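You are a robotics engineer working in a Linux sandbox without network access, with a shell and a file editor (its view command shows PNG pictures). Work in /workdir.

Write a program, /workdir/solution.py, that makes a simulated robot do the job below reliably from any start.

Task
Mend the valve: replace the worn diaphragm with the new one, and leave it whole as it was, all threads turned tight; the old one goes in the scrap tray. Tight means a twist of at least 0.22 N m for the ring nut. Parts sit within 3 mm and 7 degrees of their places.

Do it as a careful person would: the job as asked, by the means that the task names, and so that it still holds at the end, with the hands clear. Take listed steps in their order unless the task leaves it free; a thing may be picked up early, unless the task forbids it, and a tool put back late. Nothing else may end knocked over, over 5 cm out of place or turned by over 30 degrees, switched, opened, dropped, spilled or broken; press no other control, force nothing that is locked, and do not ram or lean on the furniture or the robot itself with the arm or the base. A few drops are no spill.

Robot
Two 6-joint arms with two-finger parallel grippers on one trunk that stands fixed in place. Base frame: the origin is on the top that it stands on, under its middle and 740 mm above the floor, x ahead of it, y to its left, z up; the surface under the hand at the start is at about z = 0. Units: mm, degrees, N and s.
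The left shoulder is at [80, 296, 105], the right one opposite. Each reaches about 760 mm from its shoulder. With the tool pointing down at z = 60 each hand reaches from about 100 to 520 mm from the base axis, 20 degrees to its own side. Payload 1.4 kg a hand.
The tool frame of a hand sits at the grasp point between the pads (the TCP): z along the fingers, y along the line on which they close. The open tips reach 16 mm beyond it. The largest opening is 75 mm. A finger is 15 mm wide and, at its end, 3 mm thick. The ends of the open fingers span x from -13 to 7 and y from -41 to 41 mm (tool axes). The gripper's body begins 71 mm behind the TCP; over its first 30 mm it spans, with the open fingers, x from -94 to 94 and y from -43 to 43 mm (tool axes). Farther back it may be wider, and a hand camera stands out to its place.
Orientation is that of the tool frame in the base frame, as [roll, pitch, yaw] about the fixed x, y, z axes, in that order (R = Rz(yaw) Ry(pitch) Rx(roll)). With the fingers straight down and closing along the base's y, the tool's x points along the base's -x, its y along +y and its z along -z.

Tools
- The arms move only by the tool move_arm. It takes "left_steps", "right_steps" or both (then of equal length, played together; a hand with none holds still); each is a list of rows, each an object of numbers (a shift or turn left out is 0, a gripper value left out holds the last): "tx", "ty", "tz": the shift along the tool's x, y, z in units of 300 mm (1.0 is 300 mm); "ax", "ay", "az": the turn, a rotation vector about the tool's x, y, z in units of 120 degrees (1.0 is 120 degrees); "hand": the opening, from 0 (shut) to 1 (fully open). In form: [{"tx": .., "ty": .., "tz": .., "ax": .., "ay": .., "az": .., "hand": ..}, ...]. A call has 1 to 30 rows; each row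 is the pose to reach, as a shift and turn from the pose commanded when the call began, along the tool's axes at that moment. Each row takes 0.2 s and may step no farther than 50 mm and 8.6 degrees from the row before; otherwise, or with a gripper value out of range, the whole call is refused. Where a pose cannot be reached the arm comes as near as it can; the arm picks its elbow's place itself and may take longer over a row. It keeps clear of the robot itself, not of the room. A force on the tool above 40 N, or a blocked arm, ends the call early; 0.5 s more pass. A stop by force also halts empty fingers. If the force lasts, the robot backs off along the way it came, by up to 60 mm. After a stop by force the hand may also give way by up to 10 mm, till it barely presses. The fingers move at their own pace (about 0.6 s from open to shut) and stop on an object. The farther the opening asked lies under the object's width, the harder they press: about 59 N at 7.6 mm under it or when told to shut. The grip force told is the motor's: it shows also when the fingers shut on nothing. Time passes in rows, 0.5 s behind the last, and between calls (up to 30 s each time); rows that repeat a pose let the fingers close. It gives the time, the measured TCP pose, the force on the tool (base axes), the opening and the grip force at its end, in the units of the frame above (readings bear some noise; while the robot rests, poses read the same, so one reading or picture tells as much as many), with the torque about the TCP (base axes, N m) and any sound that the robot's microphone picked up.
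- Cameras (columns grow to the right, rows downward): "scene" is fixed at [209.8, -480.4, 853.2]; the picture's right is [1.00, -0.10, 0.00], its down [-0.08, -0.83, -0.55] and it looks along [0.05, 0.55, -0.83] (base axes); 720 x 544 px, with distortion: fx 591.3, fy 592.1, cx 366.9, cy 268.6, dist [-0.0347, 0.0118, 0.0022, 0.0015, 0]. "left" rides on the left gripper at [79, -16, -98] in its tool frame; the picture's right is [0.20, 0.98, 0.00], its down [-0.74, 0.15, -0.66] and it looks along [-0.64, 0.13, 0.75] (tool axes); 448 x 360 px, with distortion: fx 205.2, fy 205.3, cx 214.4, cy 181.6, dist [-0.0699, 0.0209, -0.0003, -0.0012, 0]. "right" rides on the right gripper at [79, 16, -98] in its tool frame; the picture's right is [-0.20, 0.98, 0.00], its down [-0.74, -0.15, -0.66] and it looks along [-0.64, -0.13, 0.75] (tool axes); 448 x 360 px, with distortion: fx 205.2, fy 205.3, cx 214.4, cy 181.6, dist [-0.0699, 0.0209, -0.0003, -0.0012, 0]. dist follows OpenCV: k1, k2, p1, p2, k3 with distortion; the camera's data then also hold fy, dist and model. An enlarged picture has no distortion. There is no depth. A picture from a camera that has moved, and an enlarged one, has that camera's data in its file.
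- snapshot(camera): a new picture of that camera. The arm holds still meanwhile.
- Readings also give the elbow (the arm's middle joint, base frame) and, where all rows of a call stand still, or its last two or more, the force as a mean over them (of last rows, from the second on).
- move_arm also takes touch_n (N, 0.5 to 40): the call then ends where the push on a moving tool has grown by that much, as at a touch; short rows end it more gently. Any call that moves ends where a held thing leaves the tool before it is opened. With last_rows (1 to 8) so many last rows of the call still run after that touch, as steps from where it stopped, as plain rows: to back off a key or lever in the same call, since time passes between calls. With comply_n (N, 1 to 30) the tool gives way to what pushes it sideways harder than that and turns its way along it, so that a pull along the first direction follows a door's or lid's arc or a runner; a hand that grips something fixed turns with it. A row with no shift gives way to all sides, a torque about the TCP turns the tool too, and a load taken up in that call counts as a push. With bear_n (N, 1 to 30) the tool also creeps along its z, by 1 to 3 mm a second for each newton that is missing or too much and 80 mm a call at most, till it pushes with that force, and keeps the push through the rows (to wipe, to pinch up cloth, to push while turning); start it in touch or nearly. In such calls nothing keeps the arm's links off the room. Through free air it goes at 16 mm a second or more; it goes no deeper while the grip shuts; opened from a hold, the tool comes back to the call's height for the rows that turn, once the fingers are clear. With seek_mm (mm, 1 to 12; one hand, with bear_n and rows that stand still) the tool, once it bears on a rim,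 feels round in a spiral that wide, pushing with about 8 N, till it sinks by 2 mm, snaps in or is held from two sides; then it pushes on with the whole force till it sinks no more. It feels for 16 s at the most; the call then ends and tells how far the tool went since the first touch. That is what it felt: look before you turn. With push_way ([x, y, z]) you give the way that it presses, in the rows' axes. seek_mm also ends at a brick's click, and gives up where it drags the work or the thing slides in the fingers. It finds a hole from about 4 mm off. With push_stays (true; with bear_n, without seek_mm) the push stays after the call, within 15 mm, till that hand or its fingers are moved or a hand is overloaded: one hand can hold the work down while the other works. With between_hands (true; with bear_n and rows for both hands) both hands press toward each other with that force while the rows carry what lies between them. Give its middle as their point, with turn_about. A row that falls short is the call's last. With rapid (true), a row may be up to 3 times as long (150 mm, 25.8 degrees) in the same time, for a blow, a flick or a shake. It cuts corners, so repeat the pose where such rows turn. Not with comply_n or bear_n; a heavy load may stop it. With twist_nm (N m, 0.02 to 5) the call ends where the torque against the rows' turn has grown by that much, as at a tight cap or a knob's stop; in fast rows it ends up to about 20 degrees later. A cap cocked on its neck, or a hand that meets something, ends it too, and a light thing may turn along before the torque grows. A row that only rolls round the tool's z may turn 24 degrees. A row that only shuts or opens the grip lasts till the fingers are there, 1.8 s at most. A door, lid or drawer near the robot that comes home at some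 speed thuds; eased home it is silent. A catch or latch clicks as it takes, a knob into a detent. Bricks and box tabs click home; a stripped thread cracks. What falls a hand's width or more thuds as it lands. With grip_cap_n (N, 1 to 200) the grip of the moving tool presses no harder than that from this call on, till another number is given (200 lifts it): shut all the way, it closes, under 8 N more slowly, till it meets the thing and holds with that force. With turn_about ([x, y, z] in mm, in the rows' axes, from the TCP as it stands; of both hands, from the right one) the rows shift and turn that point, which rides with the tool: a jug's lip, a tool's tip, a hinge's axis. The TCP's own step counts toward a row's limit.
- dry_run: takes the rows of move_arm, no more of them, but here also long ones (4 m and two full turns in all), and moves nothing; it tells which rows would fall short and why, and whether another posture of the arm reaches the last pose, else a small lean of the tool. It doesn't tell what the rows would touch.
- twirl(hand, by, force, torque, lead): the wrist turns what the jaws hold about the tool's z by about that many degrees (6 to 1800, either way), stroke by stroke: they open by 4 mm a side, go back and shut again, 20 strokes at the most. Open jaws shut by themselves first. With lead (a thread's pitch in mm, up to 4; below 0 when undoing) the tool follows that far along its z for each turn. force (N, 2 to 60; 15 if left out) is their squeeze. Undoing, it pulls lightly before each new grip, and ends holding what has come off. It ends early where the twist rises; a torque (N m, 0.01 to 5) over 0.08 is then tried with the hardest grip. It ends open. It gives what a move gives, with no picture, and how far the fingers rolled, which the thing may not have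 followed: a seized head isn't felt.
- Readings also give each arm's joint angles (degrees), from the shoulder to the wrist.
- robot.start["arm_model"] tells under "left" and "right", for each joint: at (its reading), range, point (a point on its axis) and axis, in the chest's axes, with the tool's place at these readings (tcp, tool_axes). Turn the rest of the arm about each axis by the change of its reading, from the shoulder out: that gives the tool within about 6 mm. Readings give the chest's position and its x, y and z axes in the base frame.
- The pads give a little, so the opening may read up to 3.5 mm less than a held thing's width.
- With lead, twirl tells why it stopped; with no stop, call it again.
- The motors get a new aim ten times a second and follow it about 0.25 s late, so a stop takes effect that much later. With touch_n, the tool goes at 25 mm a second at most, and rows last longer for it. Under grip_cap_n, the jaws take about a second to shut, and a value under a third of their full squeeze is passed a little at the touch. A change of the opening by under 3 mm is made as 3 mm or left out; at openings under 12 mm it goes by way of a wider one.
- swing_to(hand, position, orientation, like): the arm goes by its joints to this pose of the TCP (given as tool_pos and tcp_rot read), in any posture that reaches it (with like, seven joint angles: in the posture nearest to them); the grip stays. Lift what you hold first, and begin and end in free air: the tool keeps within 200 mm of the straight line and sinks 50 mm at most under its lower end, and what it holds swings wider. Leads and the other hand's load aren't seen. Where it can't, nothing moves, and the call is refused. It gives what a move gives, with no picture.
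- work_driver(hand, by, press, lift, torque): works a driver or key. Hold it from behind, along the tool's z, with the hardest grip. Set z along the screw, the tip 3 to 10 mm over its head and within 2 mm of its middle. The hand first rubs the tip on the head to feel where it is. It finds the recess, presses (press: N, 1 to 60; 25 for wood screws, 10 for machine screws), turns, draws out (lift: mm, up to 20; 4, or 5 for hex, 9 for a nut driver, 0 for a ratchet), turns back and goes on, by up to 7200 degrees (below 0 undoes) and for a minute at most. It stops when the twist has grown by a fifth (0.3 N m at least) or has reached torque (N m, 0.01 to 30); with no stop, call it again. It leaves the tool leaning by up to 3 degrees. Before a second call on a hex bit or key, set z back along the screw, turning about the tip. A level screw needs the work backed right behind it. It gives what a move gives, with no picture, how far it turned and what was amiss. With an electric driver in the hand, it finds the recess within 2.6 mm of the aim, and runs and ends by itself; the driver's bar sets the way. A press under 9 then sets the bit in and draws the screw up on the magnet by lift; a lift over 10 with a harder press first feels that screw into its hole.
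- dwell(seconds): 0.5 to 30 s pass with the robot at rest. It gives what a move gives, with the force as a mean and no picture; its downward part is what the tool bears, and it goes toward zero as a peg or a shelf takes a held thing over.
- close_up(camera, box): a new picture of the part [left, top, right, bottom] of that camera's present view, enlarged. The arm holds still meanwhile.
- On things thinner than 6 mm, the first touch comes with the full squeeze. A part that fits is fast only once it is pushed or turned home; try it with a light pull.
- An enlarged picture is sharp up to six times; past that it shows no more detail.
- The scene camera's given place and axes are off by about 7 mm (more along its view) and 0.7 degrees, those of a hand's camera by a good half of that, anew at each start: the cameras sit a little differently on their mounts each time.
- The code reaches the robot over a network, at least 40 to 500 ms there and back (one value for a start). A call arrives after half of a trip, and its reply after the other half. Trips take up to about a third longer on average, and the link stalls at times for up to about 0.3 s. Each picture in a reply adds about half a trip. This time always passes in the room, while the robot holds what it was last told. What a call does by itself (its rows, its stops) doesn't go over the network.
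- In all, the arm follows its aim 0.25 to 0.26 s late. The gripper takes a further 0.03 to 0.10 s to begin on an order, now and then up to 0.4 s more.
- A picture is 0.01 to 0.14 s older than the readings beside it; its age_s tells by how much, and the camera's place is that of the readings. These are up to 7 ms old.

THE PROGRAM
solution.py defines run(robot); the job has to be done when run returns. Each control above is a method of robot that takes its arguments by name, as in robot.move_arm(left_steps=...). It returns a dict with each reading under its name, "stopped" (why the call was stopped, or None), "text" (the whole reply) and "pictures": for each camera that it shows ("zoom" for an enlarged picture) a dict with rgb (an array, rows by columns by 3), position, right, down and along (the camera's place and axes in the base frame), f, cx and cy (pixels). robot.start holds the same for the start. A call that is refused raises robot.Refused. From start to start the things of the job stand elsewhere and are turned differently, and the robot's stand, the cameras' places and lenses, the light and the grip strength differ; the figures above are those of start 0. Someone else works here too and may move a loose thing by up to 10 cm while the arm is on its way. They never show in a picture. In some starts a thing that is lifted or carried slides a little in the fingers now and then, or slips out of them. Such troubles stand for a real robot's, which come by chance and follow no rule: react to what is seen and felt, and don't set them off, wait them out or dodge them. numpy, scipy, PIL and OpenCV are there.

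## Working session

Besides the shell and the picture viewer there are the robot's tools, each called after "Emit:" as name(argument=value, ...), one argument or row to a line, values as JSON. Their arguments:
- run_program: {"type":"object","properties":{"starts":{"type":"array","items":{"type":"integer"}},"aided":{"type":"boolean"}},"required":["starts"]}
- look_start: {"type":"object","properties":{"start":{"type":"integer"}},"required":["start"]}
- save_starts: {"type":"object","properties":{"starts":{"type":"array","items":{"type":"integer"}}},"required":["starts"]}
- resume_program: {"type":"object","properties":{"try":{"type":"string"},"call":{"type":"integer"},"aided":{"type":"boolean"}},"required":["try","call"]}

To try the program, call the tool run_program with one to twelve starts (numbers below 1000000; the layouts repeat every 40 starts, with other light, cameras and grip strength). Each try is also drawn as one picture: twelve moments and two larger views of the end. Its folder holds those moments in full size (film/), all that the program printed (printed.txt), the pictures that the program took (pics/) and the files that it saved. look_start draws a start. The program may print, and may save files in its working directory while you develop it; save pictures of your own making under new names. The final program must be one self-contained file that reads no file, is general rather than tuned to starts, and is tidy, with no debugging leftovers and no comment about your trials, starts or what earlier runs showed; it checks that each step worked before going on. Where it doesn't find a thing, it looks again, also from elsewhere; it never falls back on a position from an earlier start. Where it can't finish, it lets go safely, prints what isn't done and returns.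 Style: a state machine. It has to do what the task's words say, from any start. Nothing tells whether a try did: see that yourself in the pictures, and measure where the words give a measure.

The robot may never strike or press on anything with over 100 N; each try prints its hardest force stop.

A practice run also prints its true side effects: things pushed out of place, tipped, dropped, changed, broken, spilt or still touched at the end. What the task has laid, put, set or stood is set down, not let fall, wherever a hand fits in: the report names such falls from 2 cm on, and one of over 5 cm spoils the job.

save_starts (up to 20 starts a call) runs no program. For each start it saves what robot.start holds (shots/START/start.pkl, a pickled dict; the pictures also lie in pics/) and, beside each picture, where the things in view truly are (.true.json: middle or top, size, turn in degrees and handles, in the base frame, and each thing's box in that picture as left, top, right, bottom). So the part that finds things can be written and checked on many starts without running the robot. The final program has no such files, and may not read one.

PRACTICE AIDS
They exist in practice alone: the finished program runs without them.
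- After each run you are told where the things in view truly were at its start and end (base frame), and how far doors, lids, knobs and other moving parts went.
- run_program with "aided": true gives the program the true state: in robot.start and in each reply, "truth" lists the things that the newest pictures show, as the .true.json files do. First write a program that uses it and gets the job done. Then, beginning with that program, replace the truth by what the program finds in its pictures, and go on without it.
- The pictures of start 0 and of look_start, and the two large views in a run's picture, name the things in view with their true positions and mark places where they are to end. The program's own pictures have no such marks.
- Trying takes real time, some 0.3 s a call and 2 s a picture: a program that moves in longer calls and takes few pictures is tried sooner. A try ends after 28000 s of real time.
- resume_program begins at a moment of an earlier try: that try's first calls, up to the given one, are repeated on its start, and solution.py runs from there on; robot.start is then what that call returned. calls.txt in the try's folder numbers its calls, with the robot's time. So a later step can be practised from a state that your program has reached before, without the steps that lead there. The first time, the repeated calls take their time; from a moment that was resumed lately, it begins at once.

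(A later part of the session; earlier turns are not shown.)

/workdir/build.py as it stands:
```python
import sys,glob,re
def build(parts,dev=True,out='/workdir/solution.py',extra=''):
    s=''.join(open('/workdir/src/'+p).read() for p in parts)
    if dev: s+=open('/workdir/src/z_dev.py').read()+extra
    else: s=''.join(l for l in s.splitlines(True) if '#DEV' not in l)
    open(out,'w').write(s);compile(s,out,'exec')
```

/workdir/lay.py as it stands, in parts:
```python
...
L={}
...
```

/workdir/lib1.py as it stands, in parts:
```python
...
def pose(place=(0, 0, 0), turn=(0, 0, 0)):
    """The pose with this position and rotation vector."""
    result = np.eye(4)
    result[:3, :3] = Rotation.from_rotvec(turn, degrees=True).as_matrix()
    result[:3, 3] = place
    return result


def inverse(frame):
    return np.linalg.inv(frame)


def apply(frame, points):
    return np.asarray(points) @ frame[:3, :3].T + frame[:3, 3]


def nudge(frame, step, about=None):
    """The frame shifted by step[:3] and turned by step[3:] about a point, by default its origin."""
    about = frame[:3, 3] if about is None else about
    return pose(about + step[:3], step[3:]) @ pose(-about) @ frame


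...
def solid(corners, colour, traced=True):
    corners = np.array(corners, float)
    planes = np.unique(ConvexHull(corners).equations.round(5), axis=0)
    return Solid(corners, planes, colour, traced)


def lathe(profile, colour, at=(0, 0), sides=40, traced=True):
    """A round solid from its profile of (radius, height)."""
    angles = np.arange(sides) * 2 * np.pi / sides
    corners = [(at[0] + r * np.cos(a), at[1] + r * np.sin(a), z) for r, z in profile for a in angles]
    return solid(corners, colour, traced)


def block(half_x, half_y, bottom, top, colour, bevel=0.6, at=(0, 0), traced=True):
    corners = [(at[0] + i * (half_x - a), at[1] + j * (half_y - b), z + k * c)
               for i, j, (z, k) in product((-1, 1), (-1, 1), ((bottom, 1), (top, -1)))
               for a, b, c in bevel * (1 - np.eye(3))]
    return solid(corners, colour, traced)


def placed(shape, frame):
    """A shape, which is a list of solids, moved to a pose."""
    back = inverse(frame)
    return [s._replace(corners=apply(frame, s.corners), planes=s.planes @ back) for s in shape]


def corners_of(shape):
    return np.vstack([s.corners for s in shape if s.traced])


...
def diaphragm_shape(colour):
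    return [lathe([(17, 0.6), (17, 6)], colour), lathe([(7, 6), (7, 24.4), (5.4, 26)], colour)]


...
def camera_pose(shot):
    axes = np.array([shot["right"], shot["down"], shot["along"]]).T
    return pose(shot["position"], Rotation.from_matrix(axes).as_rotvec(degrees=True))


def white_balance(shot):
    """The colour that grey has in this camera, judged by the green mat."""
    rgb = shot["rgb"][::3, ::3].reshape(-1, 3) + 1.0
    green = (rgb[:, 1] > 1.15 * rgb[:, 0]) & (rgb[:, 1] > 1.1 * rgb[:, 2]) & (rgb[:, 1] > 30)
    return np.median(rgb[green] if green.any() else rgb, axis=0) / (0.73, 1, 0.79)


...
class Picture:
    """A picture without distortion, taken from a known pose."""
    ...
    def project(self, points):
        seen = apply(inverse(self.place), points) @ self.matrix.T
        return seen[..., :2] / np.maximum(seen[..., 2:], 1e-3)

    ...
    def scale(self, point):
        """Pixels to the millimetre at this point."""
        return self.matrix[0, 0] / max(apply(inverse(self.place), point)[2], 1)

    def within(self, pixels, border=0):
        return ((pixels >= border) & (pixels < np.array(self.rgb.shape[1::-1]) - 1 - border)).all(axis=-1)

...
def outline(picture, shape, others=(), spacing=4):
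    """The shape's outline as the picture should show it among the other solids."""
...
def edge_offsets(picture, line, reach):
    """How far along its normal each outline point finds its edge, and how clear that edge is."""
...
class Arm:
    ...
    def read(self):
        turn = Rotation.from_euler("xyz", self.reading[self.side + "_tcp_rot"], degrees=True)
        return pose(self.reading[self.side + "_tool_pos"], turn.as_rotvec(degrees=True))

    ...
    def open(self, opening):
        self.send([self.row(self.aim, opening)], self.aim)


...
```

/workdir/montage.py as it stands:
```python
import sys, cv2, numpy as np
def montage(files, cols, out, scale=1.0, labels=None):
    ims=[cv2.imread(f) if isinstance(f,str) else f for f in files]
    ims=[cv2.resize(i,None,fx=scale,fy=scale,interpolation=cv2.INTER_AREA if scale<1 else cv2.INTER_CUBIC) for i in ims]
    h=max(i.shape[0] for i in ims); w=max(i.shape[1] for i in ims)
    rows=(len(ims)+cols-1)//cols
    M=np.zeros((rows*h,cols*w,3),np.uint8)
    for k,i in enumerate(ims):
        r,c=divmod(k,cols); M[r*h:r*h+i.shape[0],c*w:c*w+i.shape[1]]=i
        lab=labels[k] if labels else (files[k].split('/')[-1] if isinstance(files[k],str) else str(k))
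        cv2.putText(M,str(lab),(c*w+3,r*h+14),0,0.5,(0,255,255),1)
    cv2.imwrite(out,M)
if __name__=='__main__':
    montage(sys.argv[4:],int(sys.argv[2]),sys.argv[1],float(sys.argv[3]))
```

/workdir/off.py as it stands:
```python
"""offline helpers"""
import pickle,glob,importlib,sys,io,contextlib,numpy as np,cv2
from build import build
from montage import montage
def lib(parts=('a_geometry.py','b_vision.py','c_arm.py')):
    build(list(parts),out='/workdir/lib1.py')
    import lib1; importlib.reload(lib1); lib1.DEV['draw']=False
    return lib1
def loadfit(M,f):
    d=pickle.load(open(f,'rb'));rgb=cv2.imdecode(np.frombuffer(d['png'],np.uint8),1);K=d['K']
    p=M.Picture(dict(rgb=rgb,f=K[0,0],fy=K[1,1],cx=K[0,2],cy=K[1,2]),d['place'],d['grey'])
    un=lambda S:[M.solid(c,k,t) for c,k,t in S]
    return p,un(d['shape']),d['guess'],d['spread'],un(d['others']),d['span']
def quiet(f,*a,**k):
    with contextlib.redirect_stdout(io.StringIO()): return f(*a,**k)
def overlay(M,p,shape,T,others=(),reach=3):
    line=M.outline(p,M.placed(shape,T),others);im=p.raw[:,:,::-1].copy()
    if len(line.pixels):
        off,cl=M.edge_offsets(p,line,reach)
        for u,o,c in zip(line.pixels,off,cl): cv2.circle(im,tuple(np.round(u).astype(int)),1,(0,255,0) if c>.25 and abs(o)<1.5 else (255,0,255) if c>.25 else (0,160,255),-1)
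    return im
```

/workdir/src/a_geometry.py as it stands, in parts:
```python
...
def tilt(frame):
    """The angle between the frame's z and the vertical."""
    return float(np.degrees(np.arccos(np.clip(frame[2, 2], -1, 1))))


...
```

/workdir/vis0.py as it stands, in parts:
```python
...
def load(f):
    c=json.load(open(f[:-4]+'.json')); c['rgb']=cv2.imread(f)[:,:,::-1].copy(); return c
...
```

```bash
cd /workdir && cat >> off.py <<'EOF'
def fitdims(M,views,D,sig,rounds=(4,3,3,3)):
    """views: list of (picture, frame, builder(D)->shape, others, pose spread). Refines D and the frames."""
    names=list(D);x=np.array([D[n] for n in names],float);x0=x.copy();frames=[v[1] for v in views];nd=len(x)
    for reach in rounds:
        n=nd+6*len(views);H=np.diag(np.r_[1/np.square(sig),np.concatenate([1/np.square(v[4]) for v in views])]);Js=[];offs=[];cls=[]
        for k,(p,_,b,ot,sp) in enumerate(views):
            T=frames[k];sh=b(dict(zip(names,x)));line=M.outline(p,M.placed(sh,T),ot);off,cl=M.edge_offsets(p,line,reach)
            J=np.zeros((len(off),n));own=M.apply(M.inverse(T),line.points)
            for i in range(6): J[:,nd+6*k+i]=((p.project(M.apply(T@M.nudge(np.eye(4),np.eye(6)[i]*1e-3),own))-line.pixels)*line.normals).sum(1)/1e-3
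            # support function derivative
            sup=lambda S:[(p.project(M.apply(T,s.corners))@line.normals.T).max(0) if s.traced else np.full(len(off),1e9) for s in S]
            s0=np.array(sup(sh));owner=abs(s0-(line.pixels*line.normals).sum(1)).argmin(0);r=np.arange(len(off))
            for i in range(nd): J[:,i]=(np.array(sup(b(dict(zip(names,x+np.eye(nd)[i]*.02)))))[owner,r]-s0[owner,r])/.02
            Js.append(J);offs.append(off);cls.append(cl)
        J=np.vstack(Js);off=np.concatenate(offs);cl=np.concatenate(cls);dx=np.zeros(n);pr=np.r_[x-x0,np.zeros(n-nd)]
        for it in range(12):
            r=off-J@dx;c=max(.8,reach*.7**it);w=(cl>.25)*cl/(1+(r/c)**2)**2/max(1,c)**2
            A=H+(J.T*w)@J;dx=np.linalg.solve(A,(J.T*w)@off-H@pr)
        x+=dx[:nd];frames=[T@M.nudge(np.eye(4),dx[nd+6*k:nd+6*k+6]) for k,T in enumerate(frames)]
        print('inl %.2f med %.2f'%(((cl>.25)&(abs(r)<1.5)).mean(),np.median(abs(r[cl>.25]))))
    sd=np.sqrt(np.diag(np.linalg.inv(A)))
    print('; '.join('%s %.2f±%.2f'%t for t in zip(names,x,sd)))
    return dict(zip(names,x)),frames
def loadpic(M,f,place=None):
    import json
    c=json.load(open(f[:-4]+'.json'));c['rgb']=cv2.imread(f)[:,:,::-1].copy()
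    return M.Picture(c,M.camera_pose(c) if place is None else place,M.white_balance(c))
EOF
cat > t3.py <<'EOF'
from off import *
from lay import L
from itertools import product
M=lib();np.set_printoptions(suppress=True,precision=2,linewidth=200)
def plate(hx,hy,b0,top,bt,bc,col):
    return M.solid([(i*(hx-a-c),j*(hy-b-c),z) for i,j in product((-1,1),(-1,1)) for a,b in((bc,0),(0,bc)) for c,z in((0,b0),(0,top-bt),(bt,top))],col)
def body(d):
    return [plate(d['hx'],d['hy'],d['b0'],8,d['bt'],d['bc'],'dark'),M.block(d['h'],d['h'],d['z0'],d['z1'],'steel',d['bv']),M.lathe([(22,52),(22,62)],'steel')]+[M.block(17.5,7.5,8,30,'dark',at=(0,y)) for y in(-22.5,22.5)]+[M.block(7,12,33,48,'brass',at=(0,-37),traced=False)]+[M.lathe([(d['rs'],8),(d['rs'],d['zs']),(2.9,d['zt'])],'steel',at,16) for at in product((-28,28),(-48,48))]+[M.lathe([(d['rc'],62),(d['rc'],d['zc']),(21,70)],'steel')]
D=dict(hx=40,hy=60,b0=-.3,bt=.8,bc=.8,h=25,z0=30,z1=52,bv=1.5,rs=4.8,zs=8.8,zt=10.4,rc=22,zc=68.5)
views=[];W=M.placed(M.diaphragm_shape('white'),M.pose((0,0,62)))
for n in (2,8,10,11,12,18,20,21,22):
    p,sh,g,sp,ot,span=loadfit(M,'runs/015_start30/fit%03d.pkl'%n)
    T,sc=quiet(M.locate,p,sh,g,sp,ot,span);views.append((p,T,body,ot+M.placed(sh[11:],T),(5,5,5,3,3,3)))
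stack=M.placed(M.NUT,M.pose((0,0,63)))+M.placed(M.CYLINDER,M.pose((0,0,70)))
for d in glob.glob('runs/005_*')+['runs/003_start10','runs/004_start10','runs/006_start30','runs/007_start30']:
    s=int(d.split('start')[1]);v=(L[s].get('air cylinder') or L[s]['ring nut'])['centre']
    for f in sorted(glob.glob(d+'/pics/*zoom.png')):
        p=loadpic(M,f);V=M.pose((v[0],v[1],0))
        if not p.within(p.project(M.apply(V,M.corners_of(M.BODY)))).mean()>.6: continue
        T,sc=quiet(M.locate,p,M.BODY+stack,V,(10,10,10,3,3,3),(),15);T,sc=quiet(M.locate,p,M.BODY+stack,T,(10,10,10,3,3,3));print(f,round(sc,2),T[:3,3]-V[:3,3],round(p.scale(V[:3,3]),1))
        if sc>.6 and p.scale(V[:3,3])>1.8: views.append((p,T,body,M.placed(stack,T),(5,5,5,3,3,3)))
D2,F=fitdims(M,views,D,np.full(len(D),.7))
ims=[overlay(M,v[0],body(D2),T,v[3]) for v,T in zip(views,F)]
montage([cv2.resize(i,(448,int(448*i.shape[0]/i.shape[1])))[:400] for i in ims[::2]],4,'view/m.png',1)
print((M.inverse(views[4][1])@F[4])[:3,3])
EOF
python3 t3.py
```

```text
runs/005_start25/pics/001_zoom.png 0.7 [-4.55  2.78 -8.38] 2.4
runs/005_start1/pics/001_zoom.png 0.76 [18.49  4.83 -3.3 ] 2.4
runs/005_start38/pics/001_zoom.png 0.65 [-0.03 16.54 -2.01] 2.9
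runs/005_start8/pics/001_zoom.png 0.68 [ 7.21  0.66 -2.65] 2.6
runs/005_start30/pics/001_zoom.png 0.68 [ 7.81 -7.78  0.33] 3.0
runs/005_start29/pics/001_zoom.png 0.77 [-2.76  5.06 -1.86] 3.4
runs/005_start2/pics/001_zoom.png 0.72 [1.02 1.68 4.06] 2.7
runs/005_start34/pics/001_zoom.png 0.69 [ 16.86 -14.29 -14.  ] 2.7
runs/003_start10/pics/007_zoom.png 0.75 [  7.23  -0.69 -13.01] 3.7
runs/004_start10/pics/009_zoom.png 0.83 [17.41  1.6  -3.24] 1.6
runs/004_start10/pics/010_zoom.png 0.73 [  7.23  -0.54 -11.92] 2.1
runs/006_start30/pics/002_zoom.png 0.84 [ 7.63 -7.32  0.58] 2.1
runs/006_start30/pics/007_zoom.png 0.85 [ 7.62 -7.56  0.58] 2.1
runs/006_start30/pics/009_zoom.png 0.83 [ 7.6  -7.17  0.6 ] 2.1
runs/006_start30/pics/012_zoom.png 0.84 [ 7.31 -6.97  0.85] 2.1
runs/006_start30/pics/014_zoom.png 0.84 [ 7.32 -6.75  0.87] 2.1
runs/006_start30/pics/017_zoom.png 0.83 [ 7.3  -6.57  0.83] 2.1
runs/006_start30/pics/022_zoom.png 0.84 [ 7.64 -7.43  0.56] 2.1
runs/007_start30/pics/004_zoom.png 0.9 [-2.95 -0.08 -2.08] 1.7
runs/007_start30/pics/006_zoom.png 0.89 [-2.65  1.05 -2.05] 1.9
runs/007_start30/pics/011_zoom.png 0.85 [-2.52 -0.01 -1.58] 1.8
runs/007_start30/pics/017_zoom.png 0.87 [-1.84 -0.09 -1.58] 1.6
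runs/007_start30/pics/022_zoom.png 0.84 [-1.91  0.04 -1.37] 1.5
runs/007_start30/pics/023_zoom.png 0.72 [ 8.16 -6.82  0.84] 2.5
runs/007_start30/pics/026_zoom.png 0.82 [-1.95 -0.17 -2.05] 1.3
runs/007_start30/pics/027_zoom.png 0.72 [ 7.32 -6.35  1.04] 2.5
inl 0.88 med 0.14
inl 0.89 med 0.12
inl 0.88 med 0.12
inl 0.88 med 0.12
hx 39.73±0.03; hy 59.95±0.03; b0 0.02±0.07; bt 2.11±0.09; bc 1.19±0.07; h 24.87±0.02; z0 29.31±0.09; z1 51.34±0.09; bv 2.06±0.07; rs 4.72±0.02; zs 8.79±0.09; zt 10.11±0.07; rc 22.09±0.08; zc 67.45±0.28
[-0.73 -0.    2.03]
```

View /workdir/view/m.png

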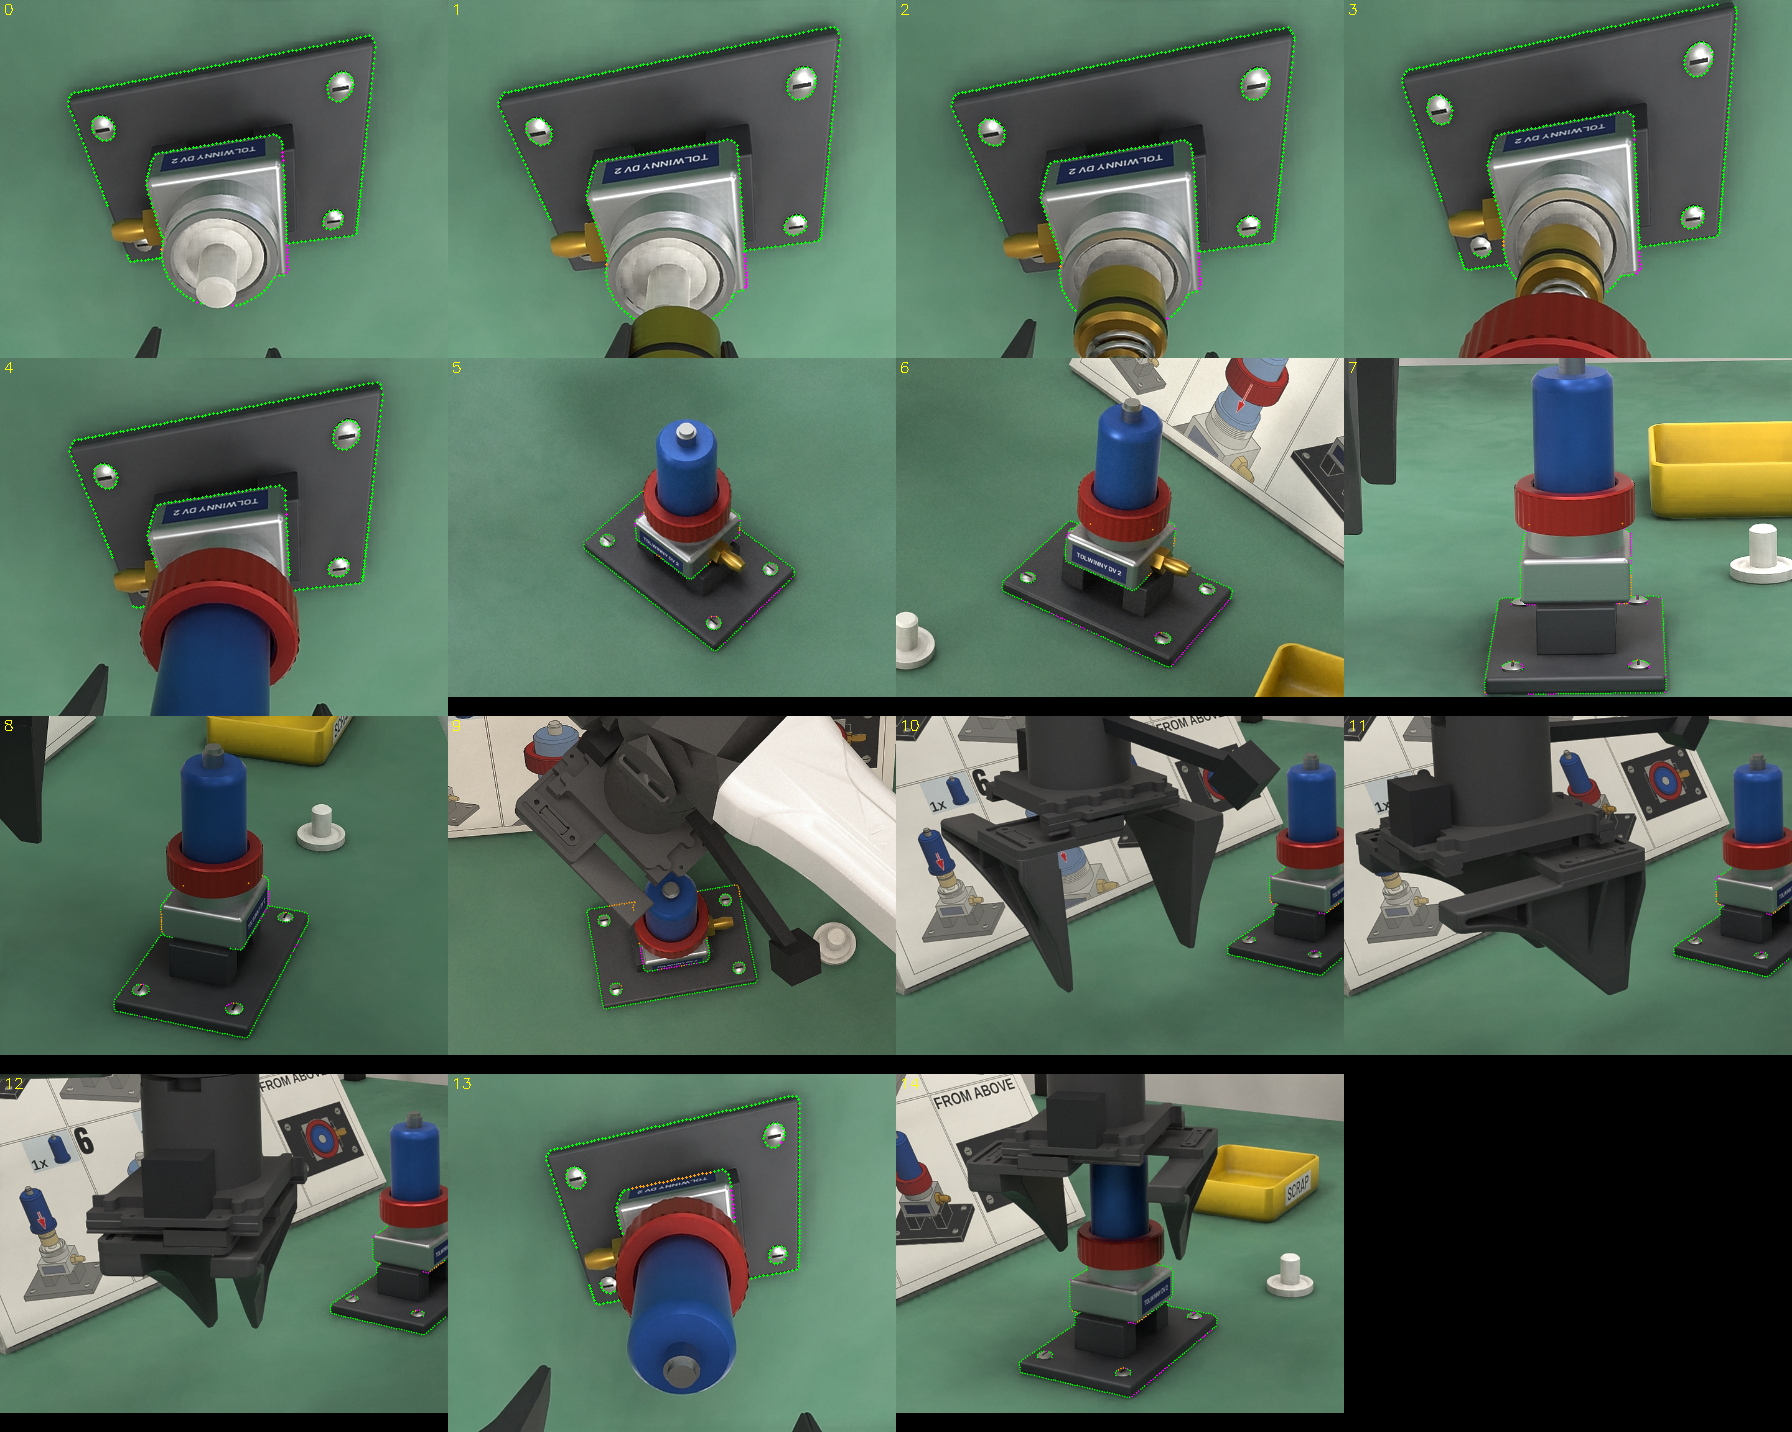

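```bash
cd /workdir && python3 - <<'EOF'
s=open('t3.py').read()
a=s.index('def plate');b=s.index('views=[]')
s=s[:a]+'''def body(d):
    return [M.block(d['hx'],d['hy'],d['b0'],d['b1'],'dark',d['bt']),M.block(d['h'],d['h'],30,52,'steel',d['bv']),M.lathe([(22,52),(22,62)],'steel')]+[M.block(17.5,7.5,8,30,'dark',at=(0,y)) for y in(-22.5,22.5)]+[M.block(7,12,33,48,'brass',at=(0,-37),traced=False)]+[M.lathe([(d['rs'],d['zb']),(d['rs'],d['zb']+.8),(2.9,d['zt'])],'steel',at,16) for at in product((-28,28),(-48,48))]+[M.lathe([(d['rc'],62),(d['rc'],d['zc']),(21,70)],'steel')]
def full(d):
    return body(d)+[M.lathe([(d['n0'],63),(d['n1'],63+d['na']),(d['n1'],63+d['nb']),(d['n2'],81)],'red'),M.lathe([(d['c0'],81),(d['c0'],70+d['ca']),(d['c1'],70+d['cb'])],'blue'),M.lathe([(5.9,134.5),(5.9,144)],'steel',traced=False)]
D=dict(hx=40,hy=60,b0=-.7,b1=8,bt=1.5,h=25,bv=2,rs=4.72,zb=8.5,zt=10.6,rc=22,zc=68.5,n0=26.4,n1=27.5,na=1.5,nb=15,n2=26.5,c0=18.4,ca=60.5,c1=15,cb=64.5)
'''+s[b:]
s=s.replace("views.append((p,T,body,M.placed(stack,T),(5,5,5,3,3,3)))","views.append((p,T,full,[],(5,5,5,3,3,3)))")
s=s.replace("+['runs/003_start10','runs/004_start10','runs/006_start30','runs/007_start30']","+['runs/007_start30']").replace("p.scale(V[:3,3])>1.8","p.scale(V[:3,3])>1.6")
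s=s.replace("overlay(M,v[0],body(D2)","overlay(M,v[0],v[2](D2)").replace("ims[::2]","ims[4::2]")
open('t3.py','w').write(s)
EOF
python3 t3.py | tail -4
```

```text
inl 0.87 med 0.15
inl 0.87 med 0.15
hx 39.80±0.03; hy 59.93±0.03; b0 -0.12±0.06; b1 7.88±0.07; bt 1.25±0.07; h 24.86±0.02; bv 2.07±0.05; rs 4.68±0.02; zb 8.93±0.05; zt 10.48±0.10; rc 22.13±0.08; zc 67.93±0.22; n0 26.97±0.06; n1 27.62±0.03; na 1.38±0.18; nb 16.23±0.13; n2 26.35±0.10; c0 18.36±0.02; ca 59.97±0.11; c1 15.77±0.19; cb 63.05±0.15
[-0.84  0.01  1.34]
```

```bash
cd /workdir && python3 - <<'EOF'
s=open('src/a_geometry.py').read()
a=s.index('BODY = ');b=s.index('TRAY = ')
s=s[:a]+'''BODY = ([block(39.85, 59.95, -0.1, 7.9, "dark", 1.25), block(24.9, 24.9, 30, 52, "steel", 2.1),
         block(7, 12, 33, 48, "brass", at=(0, -37), traced=False),
         lathe([(22.1, 52), (22.1, 68), (21, 70)], "steel")]
        + [block(17.5, 7.5, 8, 30, "dark", at=(0, y)) for y in (-22.5, 22.5)]
        + [lathe([(4.7, 8.8), (4.7, 9.6), (2.9, 10.5)], "steel", at, 16) for at in product((-28, 28), (-48, 48))])
PISTON = [lathe([(13.5, 0), (14, 0.5), (14, 20.2), (12.3, 22)], "brass"),
          lathe([(14.02, 14.2), (14.4, 14.9), (14.4, 16.5), (14.02, 17.2)], "dark")]
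SPRING = [lathe([(10.5, 0), (10.5, 28)], "steel", traced=False)]
CYLINDER = [lathe([(18.4, 9), (18.4, 60), (15.6, 63.3)], "blue"),
            lathe([(5.9, 63.3), (5.9, 74)], "steel", traced=False)]
NUT = [lathe([(26.9, 0), (27.6, 1.3), (27.6, 16.2), (26.35, 18)], "red")]
'''+s[b:]
open('src/a_geometry.py','w').write(s)
EOF
cat > t2.py <<'EOF'
from off import *
M=lib();np.set_printoptions(suppress=True,precision=2,linewidth=200)
PI=M.PISTON+M.placed(M.SPRING,M.pose((0,0,22)));W=M.diaphragm_shape('white')
def fit(p,shape,g,sp,ot): 
    for _ in range(2): g,sc=quiet(M.locate,p,shape,g,sp,ot,0)
    return g,sc
def two(n,m,shape,z,o=()):
    p,sh,g,sp,ot,span=loadfit(M,'runs/015_start30/fit%03d.pkl'%n)
    T,sc=quiet(M.locate,p,M.BODY,g,sp,ot+M.placed(sh[11:],g),span);T,sc=fit(p,M.BODY,T,(3,3,3,2,2,2),ot+M.placed(sh[11:],T));rel=M.inverse(T)@p.place
    q,sh2,g2,sp2,ot2,span=loadfit(M,'runs/015_start30/fit%03d.pkl'%m);q.place=rel
    X,s2=fit(q,shape,M.pose((0,0,z)),(2,2,2,1,1,.01),M.BODY+list(o));print(n,m,round(sc,2),X[:3,3],round(M.tilt(X),1),round(s2,2))
two(12,13,PI,76,M.placed(W,M.pose((0,0,62))))
two(22,24,M.NUT,69,M.placed(M.CYLINDER,M.pose((0,0,70))))
two(22,23,M.CYLINDER,70,M.placed(M.NUT,M.pose((0,0,69))))
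two(22,23,M.CYLINDER+M.placed(M.NUT,M.pose((0,0,-1))),70)
EOF
python3 t2.py
```

```text
12 13 0.97 [-0.   -0.77 76.45] 0.2 0.88
22 24 1.0 [-0.34  0.19 69.35] 0.1 0.88
22 23 1.0 [ 0.01 -0.7  70.3 ] 0.4 0.8
22 23 1.0 [-0.23  0.16 70.38] 1.1 0.82
```

```bash
cd /workdir && tail -42 runs/009_start30/printed.txt | cut -c1-250; echo ======; head -70 runs/011_start30/printed.txt | grep -v "^ *fit" | cut -c1-250
```

```text
   fit 1 valve 238 inl 0.82 [ 1.5  -3.21  1.27  1.01 -1.76 -1.19] sd [0.19 0.27 0.4  0.31 0.21 0.3 ]
   true-read [ 0.53 -3.77  1.28  1.01 -1.76 -1.19]
[170.8] go: true [309.37 198.41  86.05] F [-5.4, -0.3, -0.3] M [0.23, -0.05, -0.11] w 53.6 g 26.1 q [20.5, 10.7, 0.0, 102.3, 68.6, 88.4, -0.1]  
[171.8] settle: true [309.37 198.51  86.15] F [-5.0, -0.3, 0.1] M [0.21, -0.21, -0.07] w 53.6 g 25.8 q [20.4, 10.8, 0.0, 102.2, 68.7, 88.3, -0.2]  
[173.6] pre real 3.0: true [313.57 200.8   87.62] F [5.1, -0.2, 2.5] M [0.03, 0.09, -0.08] w 67.6 g 0.2 q [10.5, -0.7, 0.0, 114.4, 67.9, 88.4, 100.2]  
[179.8] stroke real 12.1: true [311.69 194.4   89.16] F [0.2, -2.8, -0.2] M [0.06, -0.56, -0.08] w 53.0 g 20.7 q [10.8, -0.7, 0.0, 114.4, 67.9, 86.7, 99.4]  
[180.9] go: true [310.69 194.72  89.43] F [-3.0, -3.1, -9.1] M [-0.13, -0.32, -0.07] w 53.0 g 20.6 q [10.8, -0.7, 0.0, 114.3, 68.2, 86.7, 99.5]  
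rise 0.27465506567827447
([310.0, 200.0, 76.0], [54.0, 54.0, 18.0], 0, -173.0) ([311.0, 200.0, 107.0], [44.0, 44.0, 74.0], 0, -91.0)
[182.7] go: true [312.   194.5   88.97] F [1.8, -3.2, 2.3] M [0.03, -0.19, 0.0] w 53.0 g 20.7 q [10.8, -0.7, 0.0, 114.4, 67.9, 86.8, 99.7]  
[184.2] grip: true [312.8  198.4   88.16] F [1.4, -2.1, 0.1] M [-0.05, 0.0, -0.03] w 68.2 g 0.1 q [10.7, -0.7, 0.0, 114.4, 67.9, 88.0, 100.1]  
[190.5] stroke real 11.7: true [311.84 193.98  90.45] F [1.1, -2.3, 1.2] M [0.03, -0.4, -0.09] w 53.9 g 21.5 q [10.8, -0.6, 0.0, 114.1, 68.2, 86.6, 99.7]  
[191.7] go: true [310.63 194.2   90.82] F [-0.3, -1.8, -7.2] M [-0.11, -0.19, -0.07] w 53.9 g 21.4 q [10.8, -0.7, 0.0, 114.0, 68.6, 86.6, 99.8]  
rise 0.3666878563929856
([310.0, 200.0, 77.0], [54.0, 54.0, 18.0], 0, 46.0) ([311.0, 200.0, 107.0], [44.0, 44.0, 74.0], 0, -91.0)
[193.3] go: true [311.75 194.08  90.35] F [0.9, -2.2, 0.9] M [0.0, -0.19, -0.05] w 53.9 g 20.9 q [10.8, -0.6, 0.0, 114.1, 68.3, 86.6, 99.9]  
[194.5] grip: true [312.56 197.99  89.25] F [0.6, -1.8, -0.9] M [-0.07, -0.02, -0.04] w 67.9 g 0.1 q [10.7, -0.6, 0.0, 114.1, 68.3, 87.9, 99.9]  
[200.7] stroke real 12.9: true [311.69 193.56  91.64] F [0.6, -2.0, 2.3] M [-0.01, -0.3, -0.11] w 53.3 g 25.5 q [10.8, -0.7, 0.0, 113.9, 68.4, 86.5, 99.3]  
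[202.0] go: true [310.69 193.97  91.92] F [-2.9, -2.2, -8.4] M [-0.16, -0.24, -0.05] w 53.3 g 26.3 q [10.8, -0.8, 0.0, 113.8, 68.8, 86.5, 99.6]  
rise 0.2764507576969777
([310.0, 200.0, 78.0], [54.0, 54.0, 18.0], 0, -99.0) ([311.0, 200.0, 107.0], [44.0, 44.0, 74.0], 0, -91.0)
[203.6] go: true [311.79 193.85  91.85] F [0.7, -2.5, 1.1] M [-0.05, -0.13, -0.06] w 53.3 g 25.9 q [10.8, -0.8, 0.0, 113.9, 68.5, 86.5, 99.7]  
[204.8] grip: true [313.02 197.95  90.76] F [4.0, -1.8, 0.3] M [0.0, 0.03, -0.02] w 68.5 g 0.0 q [10.7, -0.8, 0.0, 113.9, 68.5, 87.8, 100.4]  
[211.0] stroke real 12.3: true [311.86 194.03  93.06] F [4.2, -3.3, 1.9] M [0.06, -0.06, -0.06] w 53.0 g 26.1 q [10.7, -0.6, 0.0, 113.4, 69.1, 86.5, 100.0]  
[212.2] go: true [310.94 197.3   95.89] F [-0.4, -1.4, -3.7] M [-0.08, -0.04, -0.03] w 53.0 g 26.7 q [10.3, -0.8, 0.0, 112.9, 70.1, 87.0, 99.9]  
rise 2.830010491440845
([310.0, 204.0, 81.0], [54.0, 54.0, 18.0], 1, 120.0) ([310.0, 203.0, 107.0], [44.0, 44.0, 74.0], 0, -89.0)
[213.9] go: true [311.78 196.91  94.51] F [0.4, -0.1, -0.5] M [-0.06, 0.01, -0.04] w 53.0 g 26.5 q [10.4, -0.8, 0.0, 113.2, 69.5, 87.0, 100.0]  
[215.2] grip: true [312.56 199.51  93.77] F [1.3, 0.6, 1.6] M [-0.04, 0.07, -0.03] w 68.2 g 0.0 q [10.4, -0.8, 0.0, 113.2, 69.5, 87.9, 100.0]  
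([310.0, 202.0, 75.0], [54.0, 54.0, 18.0], 7, 120.0) ([310.0, 203.0, 107.0], [44.0, 44.0, 74.0], 0, -89.0)
[217.5] back real 3.0: true [311.09 203.27  91.99] F [-1.2, 1.3, -0.9] M [-0.01, 0.0, 0.03] w 75.0 g 0.0 q [19.1, 10.3, 0.0, 101.4, 69.7, 88.1, -0.1]  
[218.7] go: true [310.38 201.65 127.27] F [-3.7, 1.9, -2.4] M [-0.03, -0.05, 0.0] w 75.0 g 0.1 q [19.3, 10.3, 0.0, 93.4, 78.0, 88.1, -0.1]  
[220.1] go: true [313.21 199.99 121.72] F [4.4, -0.6, 2.3] M [-0.03, 0.11, -0.07] w 75.0 g 0.0 q [19.4, -2.8, 0.0, 107.5, 62.1, 88.1, 0.0]  
   fit 2 valve 317 inl 0.74 [0.43 2.21 1.09 0.93 0.85 0.82] sd [0.25 0.13 0.47 0.13 0.24 0.19]
   true-read [ 0.92 -3.4   2.45  1.94 -0.89 -0.4 ]
======
   true-read [-2.5  -0.91  2.41  1.   -2.27 -0.58]
   TRUTH {'new diaphragm': ([251.0, 59.0, 13.0], 0), 'valve piston': ([311.0, 201.0, 91.0], 0), 'return spring': ([311.0, 201.0, 112.0], 0), 'air cylinder': ([264.0, 332.0, 37.0], 0), 'ring nut': ([265.0, 332.0, 9.0], 0), 'worn diaphragm': ([310.0, 2
[255.7] go: true [311.07 197.91  95.44] F [3.6, -1.5, 1.8] M [0.0, 0.07, 0.01] w 49.9 g 0.0 q [20.9, -2.8, 0.0, 113.8, 55.5, 87.8, -0.5]  
   true-read [-1.79 -0.3   2.4   0.78 -1.99 -0.71]
[257.1] settle: true [308.75 200.01  95.42] F [2.1, -0.9, 0.9] M [0.0, -0.02, -0.03] w 49.9 g 0.1 q [20.7, -2.9, 0.0, 113.9, 55.6, 88.3, -0.5]  
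[258.2] settle: true [308.88 200.38  97.33] F [3.2, -1.0, 0.2] M [-0.02, -0.02, 0.0] w 49.9 g 0.1 q [20.7, -3.4, 0.0, 114.0, 55.6, 88.4, -0.2]  
[261.3] grip: true [308.21 201.99  97.13] F [2.2, -1.9, 1.2] M [-0.01, 0.01, 0.04] w 27.6 g 16.0 q [20.4, -3.4, 0.0, 114.0, 55.8, 88.5, -0.2]  
[263.7] go: true [306.66 200.16 129.67] F [-4.7, 1.6, -5.5] M [0.01, -0.07, 0.04] w 27.6 g 16.0 q [20.7, -3.3, 0.0, 106.5, 63.7, 88.3, -0.4]  
[265.2] settle: true [307.35 200.67 135.71] F [-2.2, 0.2, -3.0] M [0.02, -0.03, 0.0] w 27.6 g 16.3 q [20.6, -3.3, 0.0, 105.2, 64.9, 88.4, -0.6]  
   TRUTH {'new diaphragm': ([251.0, 59.0, 13.0], 0), 'valve piston': ([311.0, 200.0, 129.0], 0), 'return spring': ([311.0, 201.0, 150.0], 0), 'air cylinder': ([264.0, 332.0, 37.0], 0), 'ring nut': ([265.0, 332.0, 9.0], 0), 'worn diaphragm': ([309.0, 
   true-read [-2.82 -0.75  2.23  0.87 -2.51 -0.65]
[268.4] go: true [182.77 226.04 135.01] F [1.8, -1.5, 2.3] M [0.0, 0.0, 0.08] w 27.6 g 16.1 q [28.4, -31.0, 0.0, 123.3, 73.9, 87.5, -1.4]  
[269.6] go: true [182.29 227.64  96.27] F [2.0, -2.2, 2.5] M [0.04, 0.08, 0.07] w 27.6 g 15.9 q [28.5, -32.2, 0.0, 132.6, 66.3, 87.6, -1.3]  
[271.1] go: true [182.24 227.66  95.07] F [0.4, -1.7, 0.0] M [0.04, 0.01, 0.07] w 27.6 g 16.8 q [28.3, -32.2, 0.0, 132.9, 66.1, 87.4, -1.3]  
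[272.3] grip: true [182.13 227.46  95.16] F [-0.5, 1.2, 1.2] M [0.02, 0.05, 0.0] w 49.6 g 0.0 q [28.4, -32.3, 0.0, 132.9, 66.1, 87.5, -1.1]  
[273.7] go: true [178.69 226.85 150.76] F [-1.9, 2.0, -5.3] M [-0.03, -0.02, -0.04] w 49.6 g 0.0 q [28.5, -30.4, 0.0, 119.2, 77.9, 87.5, -1.2]  
   TRUTH {'new diaphragm': ([251.0, 59.0, 13.0], 0), 'valve piston': ([184.0, 225.0, 15.0], 0), 'return spring': ([185.0, 224.0, 36.0], 0), 'air cylinder': ([264.0, 332.0, 37.0], 0), 'ring nut': ([265.0, 332.0, 9.0], 0), 'worn diaphragm': ([309.0, 20
[276.0] go: true [178.73 225.89 199.8 ] F [-0.5, 0.2, -1.8] M [-0.03, -0.04, 0.0] w 49.6 g 0.1 q [28.2, -26.5, 0.0, 105.6, 87.5, 87.4, -1.4]  
[277.8] go: true [307.74 196.9  204.05] F [0.1, -0.7, -0.6] M [0.02, 0.03, -0.04] w 49.6 g 0.0 q [20.6, 0.4, 0.0, 85.7, 81.0, 87.8, -1.2]  
   TRUTH {'new diaphragm': ([251.0, 59.0, 13.0], 0), 'valve piston': ([184.0, 225.0, 15.0], 0), 'return spring': ([185.0, 224.0, 36.0], 0), 'air cylinder': ([264.0, 332.0, 37.0], 0), 'ring nut': ([265.0, 332.0, 9.0], 0), 'worn diaphragm': ([309.0, 20
[279.5] go: true [311.1  196.48 163.75] F [4.8, -2.2, 3.6] M [0.0, 0.06, -0.05] w 37.5 g 0.0 q [20.7, -1.6, 0.0, 97.1, 71.2, 87.9, -0.9]  
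   true-read [-4.07 -1.34  1.9   0.8  -2.5  -0.9 ]
[281.4] settle: true [308.11 200.43  91.65] F [2.3, -1.3, 2.2] M [-0.02, 0.08, -0.05] w 34.4 g 0.0 q [20.6, -2.9, 0.0, 114.6, 55.2, 88.2, -0.1]  
[282.4] settle: true [308.04 201.67  89.16] F [1.2, -0.6, 1.6] M [0.06, 0.02, 0.02] w 34.4 g 0.0 q [20.4, -2.9, 0.0, 115.1, 54.7, 88.2, -0.1]  
[285.3] grip: true [307.68 202.19  88.35] F [1.0, -0.4, 0.9] M [0.05, 0.0, 0.03] w 13.0 g 16.6 q [20.4, -2.9, 0.0, 115.3, 54.7, 88.2, -0.1]  
[290.7] go: true [307.89 199.32 197.33] F [-3.1, 0.7, -2.7] M [-0.04, -0.04, -0.02] w 13.0 g 16.1 q [20.3, -0.5, 0.0, 88.1, 79.2, 88.1, -0.7]  
[292.1] settle: true [312.02 200.48 126.06] F [4.7, -2.4, 2.3] M [0.0, 0.08, 0.01] w 13.0 g 16.8 q [20.1, -2.2, 0.0, 106.1, 63.2, 88.1, -0.6]  
   TRUTH {'new diaphragm': ([251.0, 59.0, 13.0], 0), 'valve piston': ([184.0, 225.0, 15.0], 0), 'return spring': ([185.0, 224.0, 36.0], 0), 'air cylinder': ([264.0, 332.0, 37.0], 0), 'ring nut': ([265.0, 332.0, 9.0], 0), 'worn diaphragm': ([315.0, 19
   true-read [-3.12 -0.82  1.6   0.75 -2.32 -0.79]
[295.7] go: true [196.85  78.14 197.64] F [-1.5, 2.8, -3.1] M [-0.07, -0.03, -0.06] w 13.0 g 17.2 q [55.3, -3.1, 0.0, 89.0, 79.3, 87.1, -1.5]  
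[297.1] go: true [200.49  75.54 119.28] F [2.9, -3.3, 2.9] M [0.08, 0.03, -0.04] w 13.0 g 15.9 q [55.7, -4.6, 0.0, 108.6, 61.7, 87.2, -1.1]  
[299.1] go: true [200.85  75.81  90.78] F [2.5, -1.7, 1.7] M [0.07, 0.04, -0.04] w 13.0 g 16.5 q [55.8, -4.8, 0.0, 115.3, 54.6, 87.2, -1.0]  
[300.3] grip: true [201.2   76.72  89.9 ] F [0.7, -1.0, 1.2] M [0.0, 0.03, -0.01] w 40.0 g 0.0 q [55.8, -4.8, 0.0, 115.4, 54.6, 87.4, -1.0]  
[301.5] go: true [199.05  78.56 126.27] F [-0.3, 0.4, -2.2] M [-0.08, 0.0, 0.03] w 40.0 g 0.1 q [55.6, -4.9, 0.0, 107.1, 63.9, 87.4, -1.2]  
   TRUTH {'new diaphragm': ([252.0, 59.0, 13.0], 0), 'valve piston': ([184.0, 225.0, 15.0], 0), 'return spring': ([185.0, 224.0, 36.0], 0), 'air cylinder': ([264.0, 332.0, 37.0], 0), 'ring nut': ([265.0, 332.0, 9.0], 0), 'worn diaphragm': ([220.0, 38
[303.6] go: true [198.39  76.4  191.17] F [-2.5, 3.4, -5.0] M [-0.06, -0.04, 0.01] w 40.0 g 0.0 q [55.4, -3.0, 0.0, 90.6, 77.7, 87.3, -1.4]  
[305.6] go: true [307.93 197.   194.88] F [-2.4, 0.9, -3.0] M [-0.04, -0.01, 0.0] w 75.0 g 0.1 q [20.8, -0.7, 0.0, 88.8, 78.3, 88.2, -0.8]  
   true-read [-5.11 -1.41  2.78  0.78 -2.72 -0.84]
   TRUTH {'new diaphragm': ([252.0, 59.0, 13.0], 0), 'valve piston': ([184.0, 225.0, 15.0], 0), 'return spring': ([185.0, 224.0, 36.0], 0), 'air cylinder': ([264.0, 332.0, 37.0], 0), 'ring nut': ([265.0, 332.0, 9.0], 0), 'worn diaphragm': ([220.0, 38
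```

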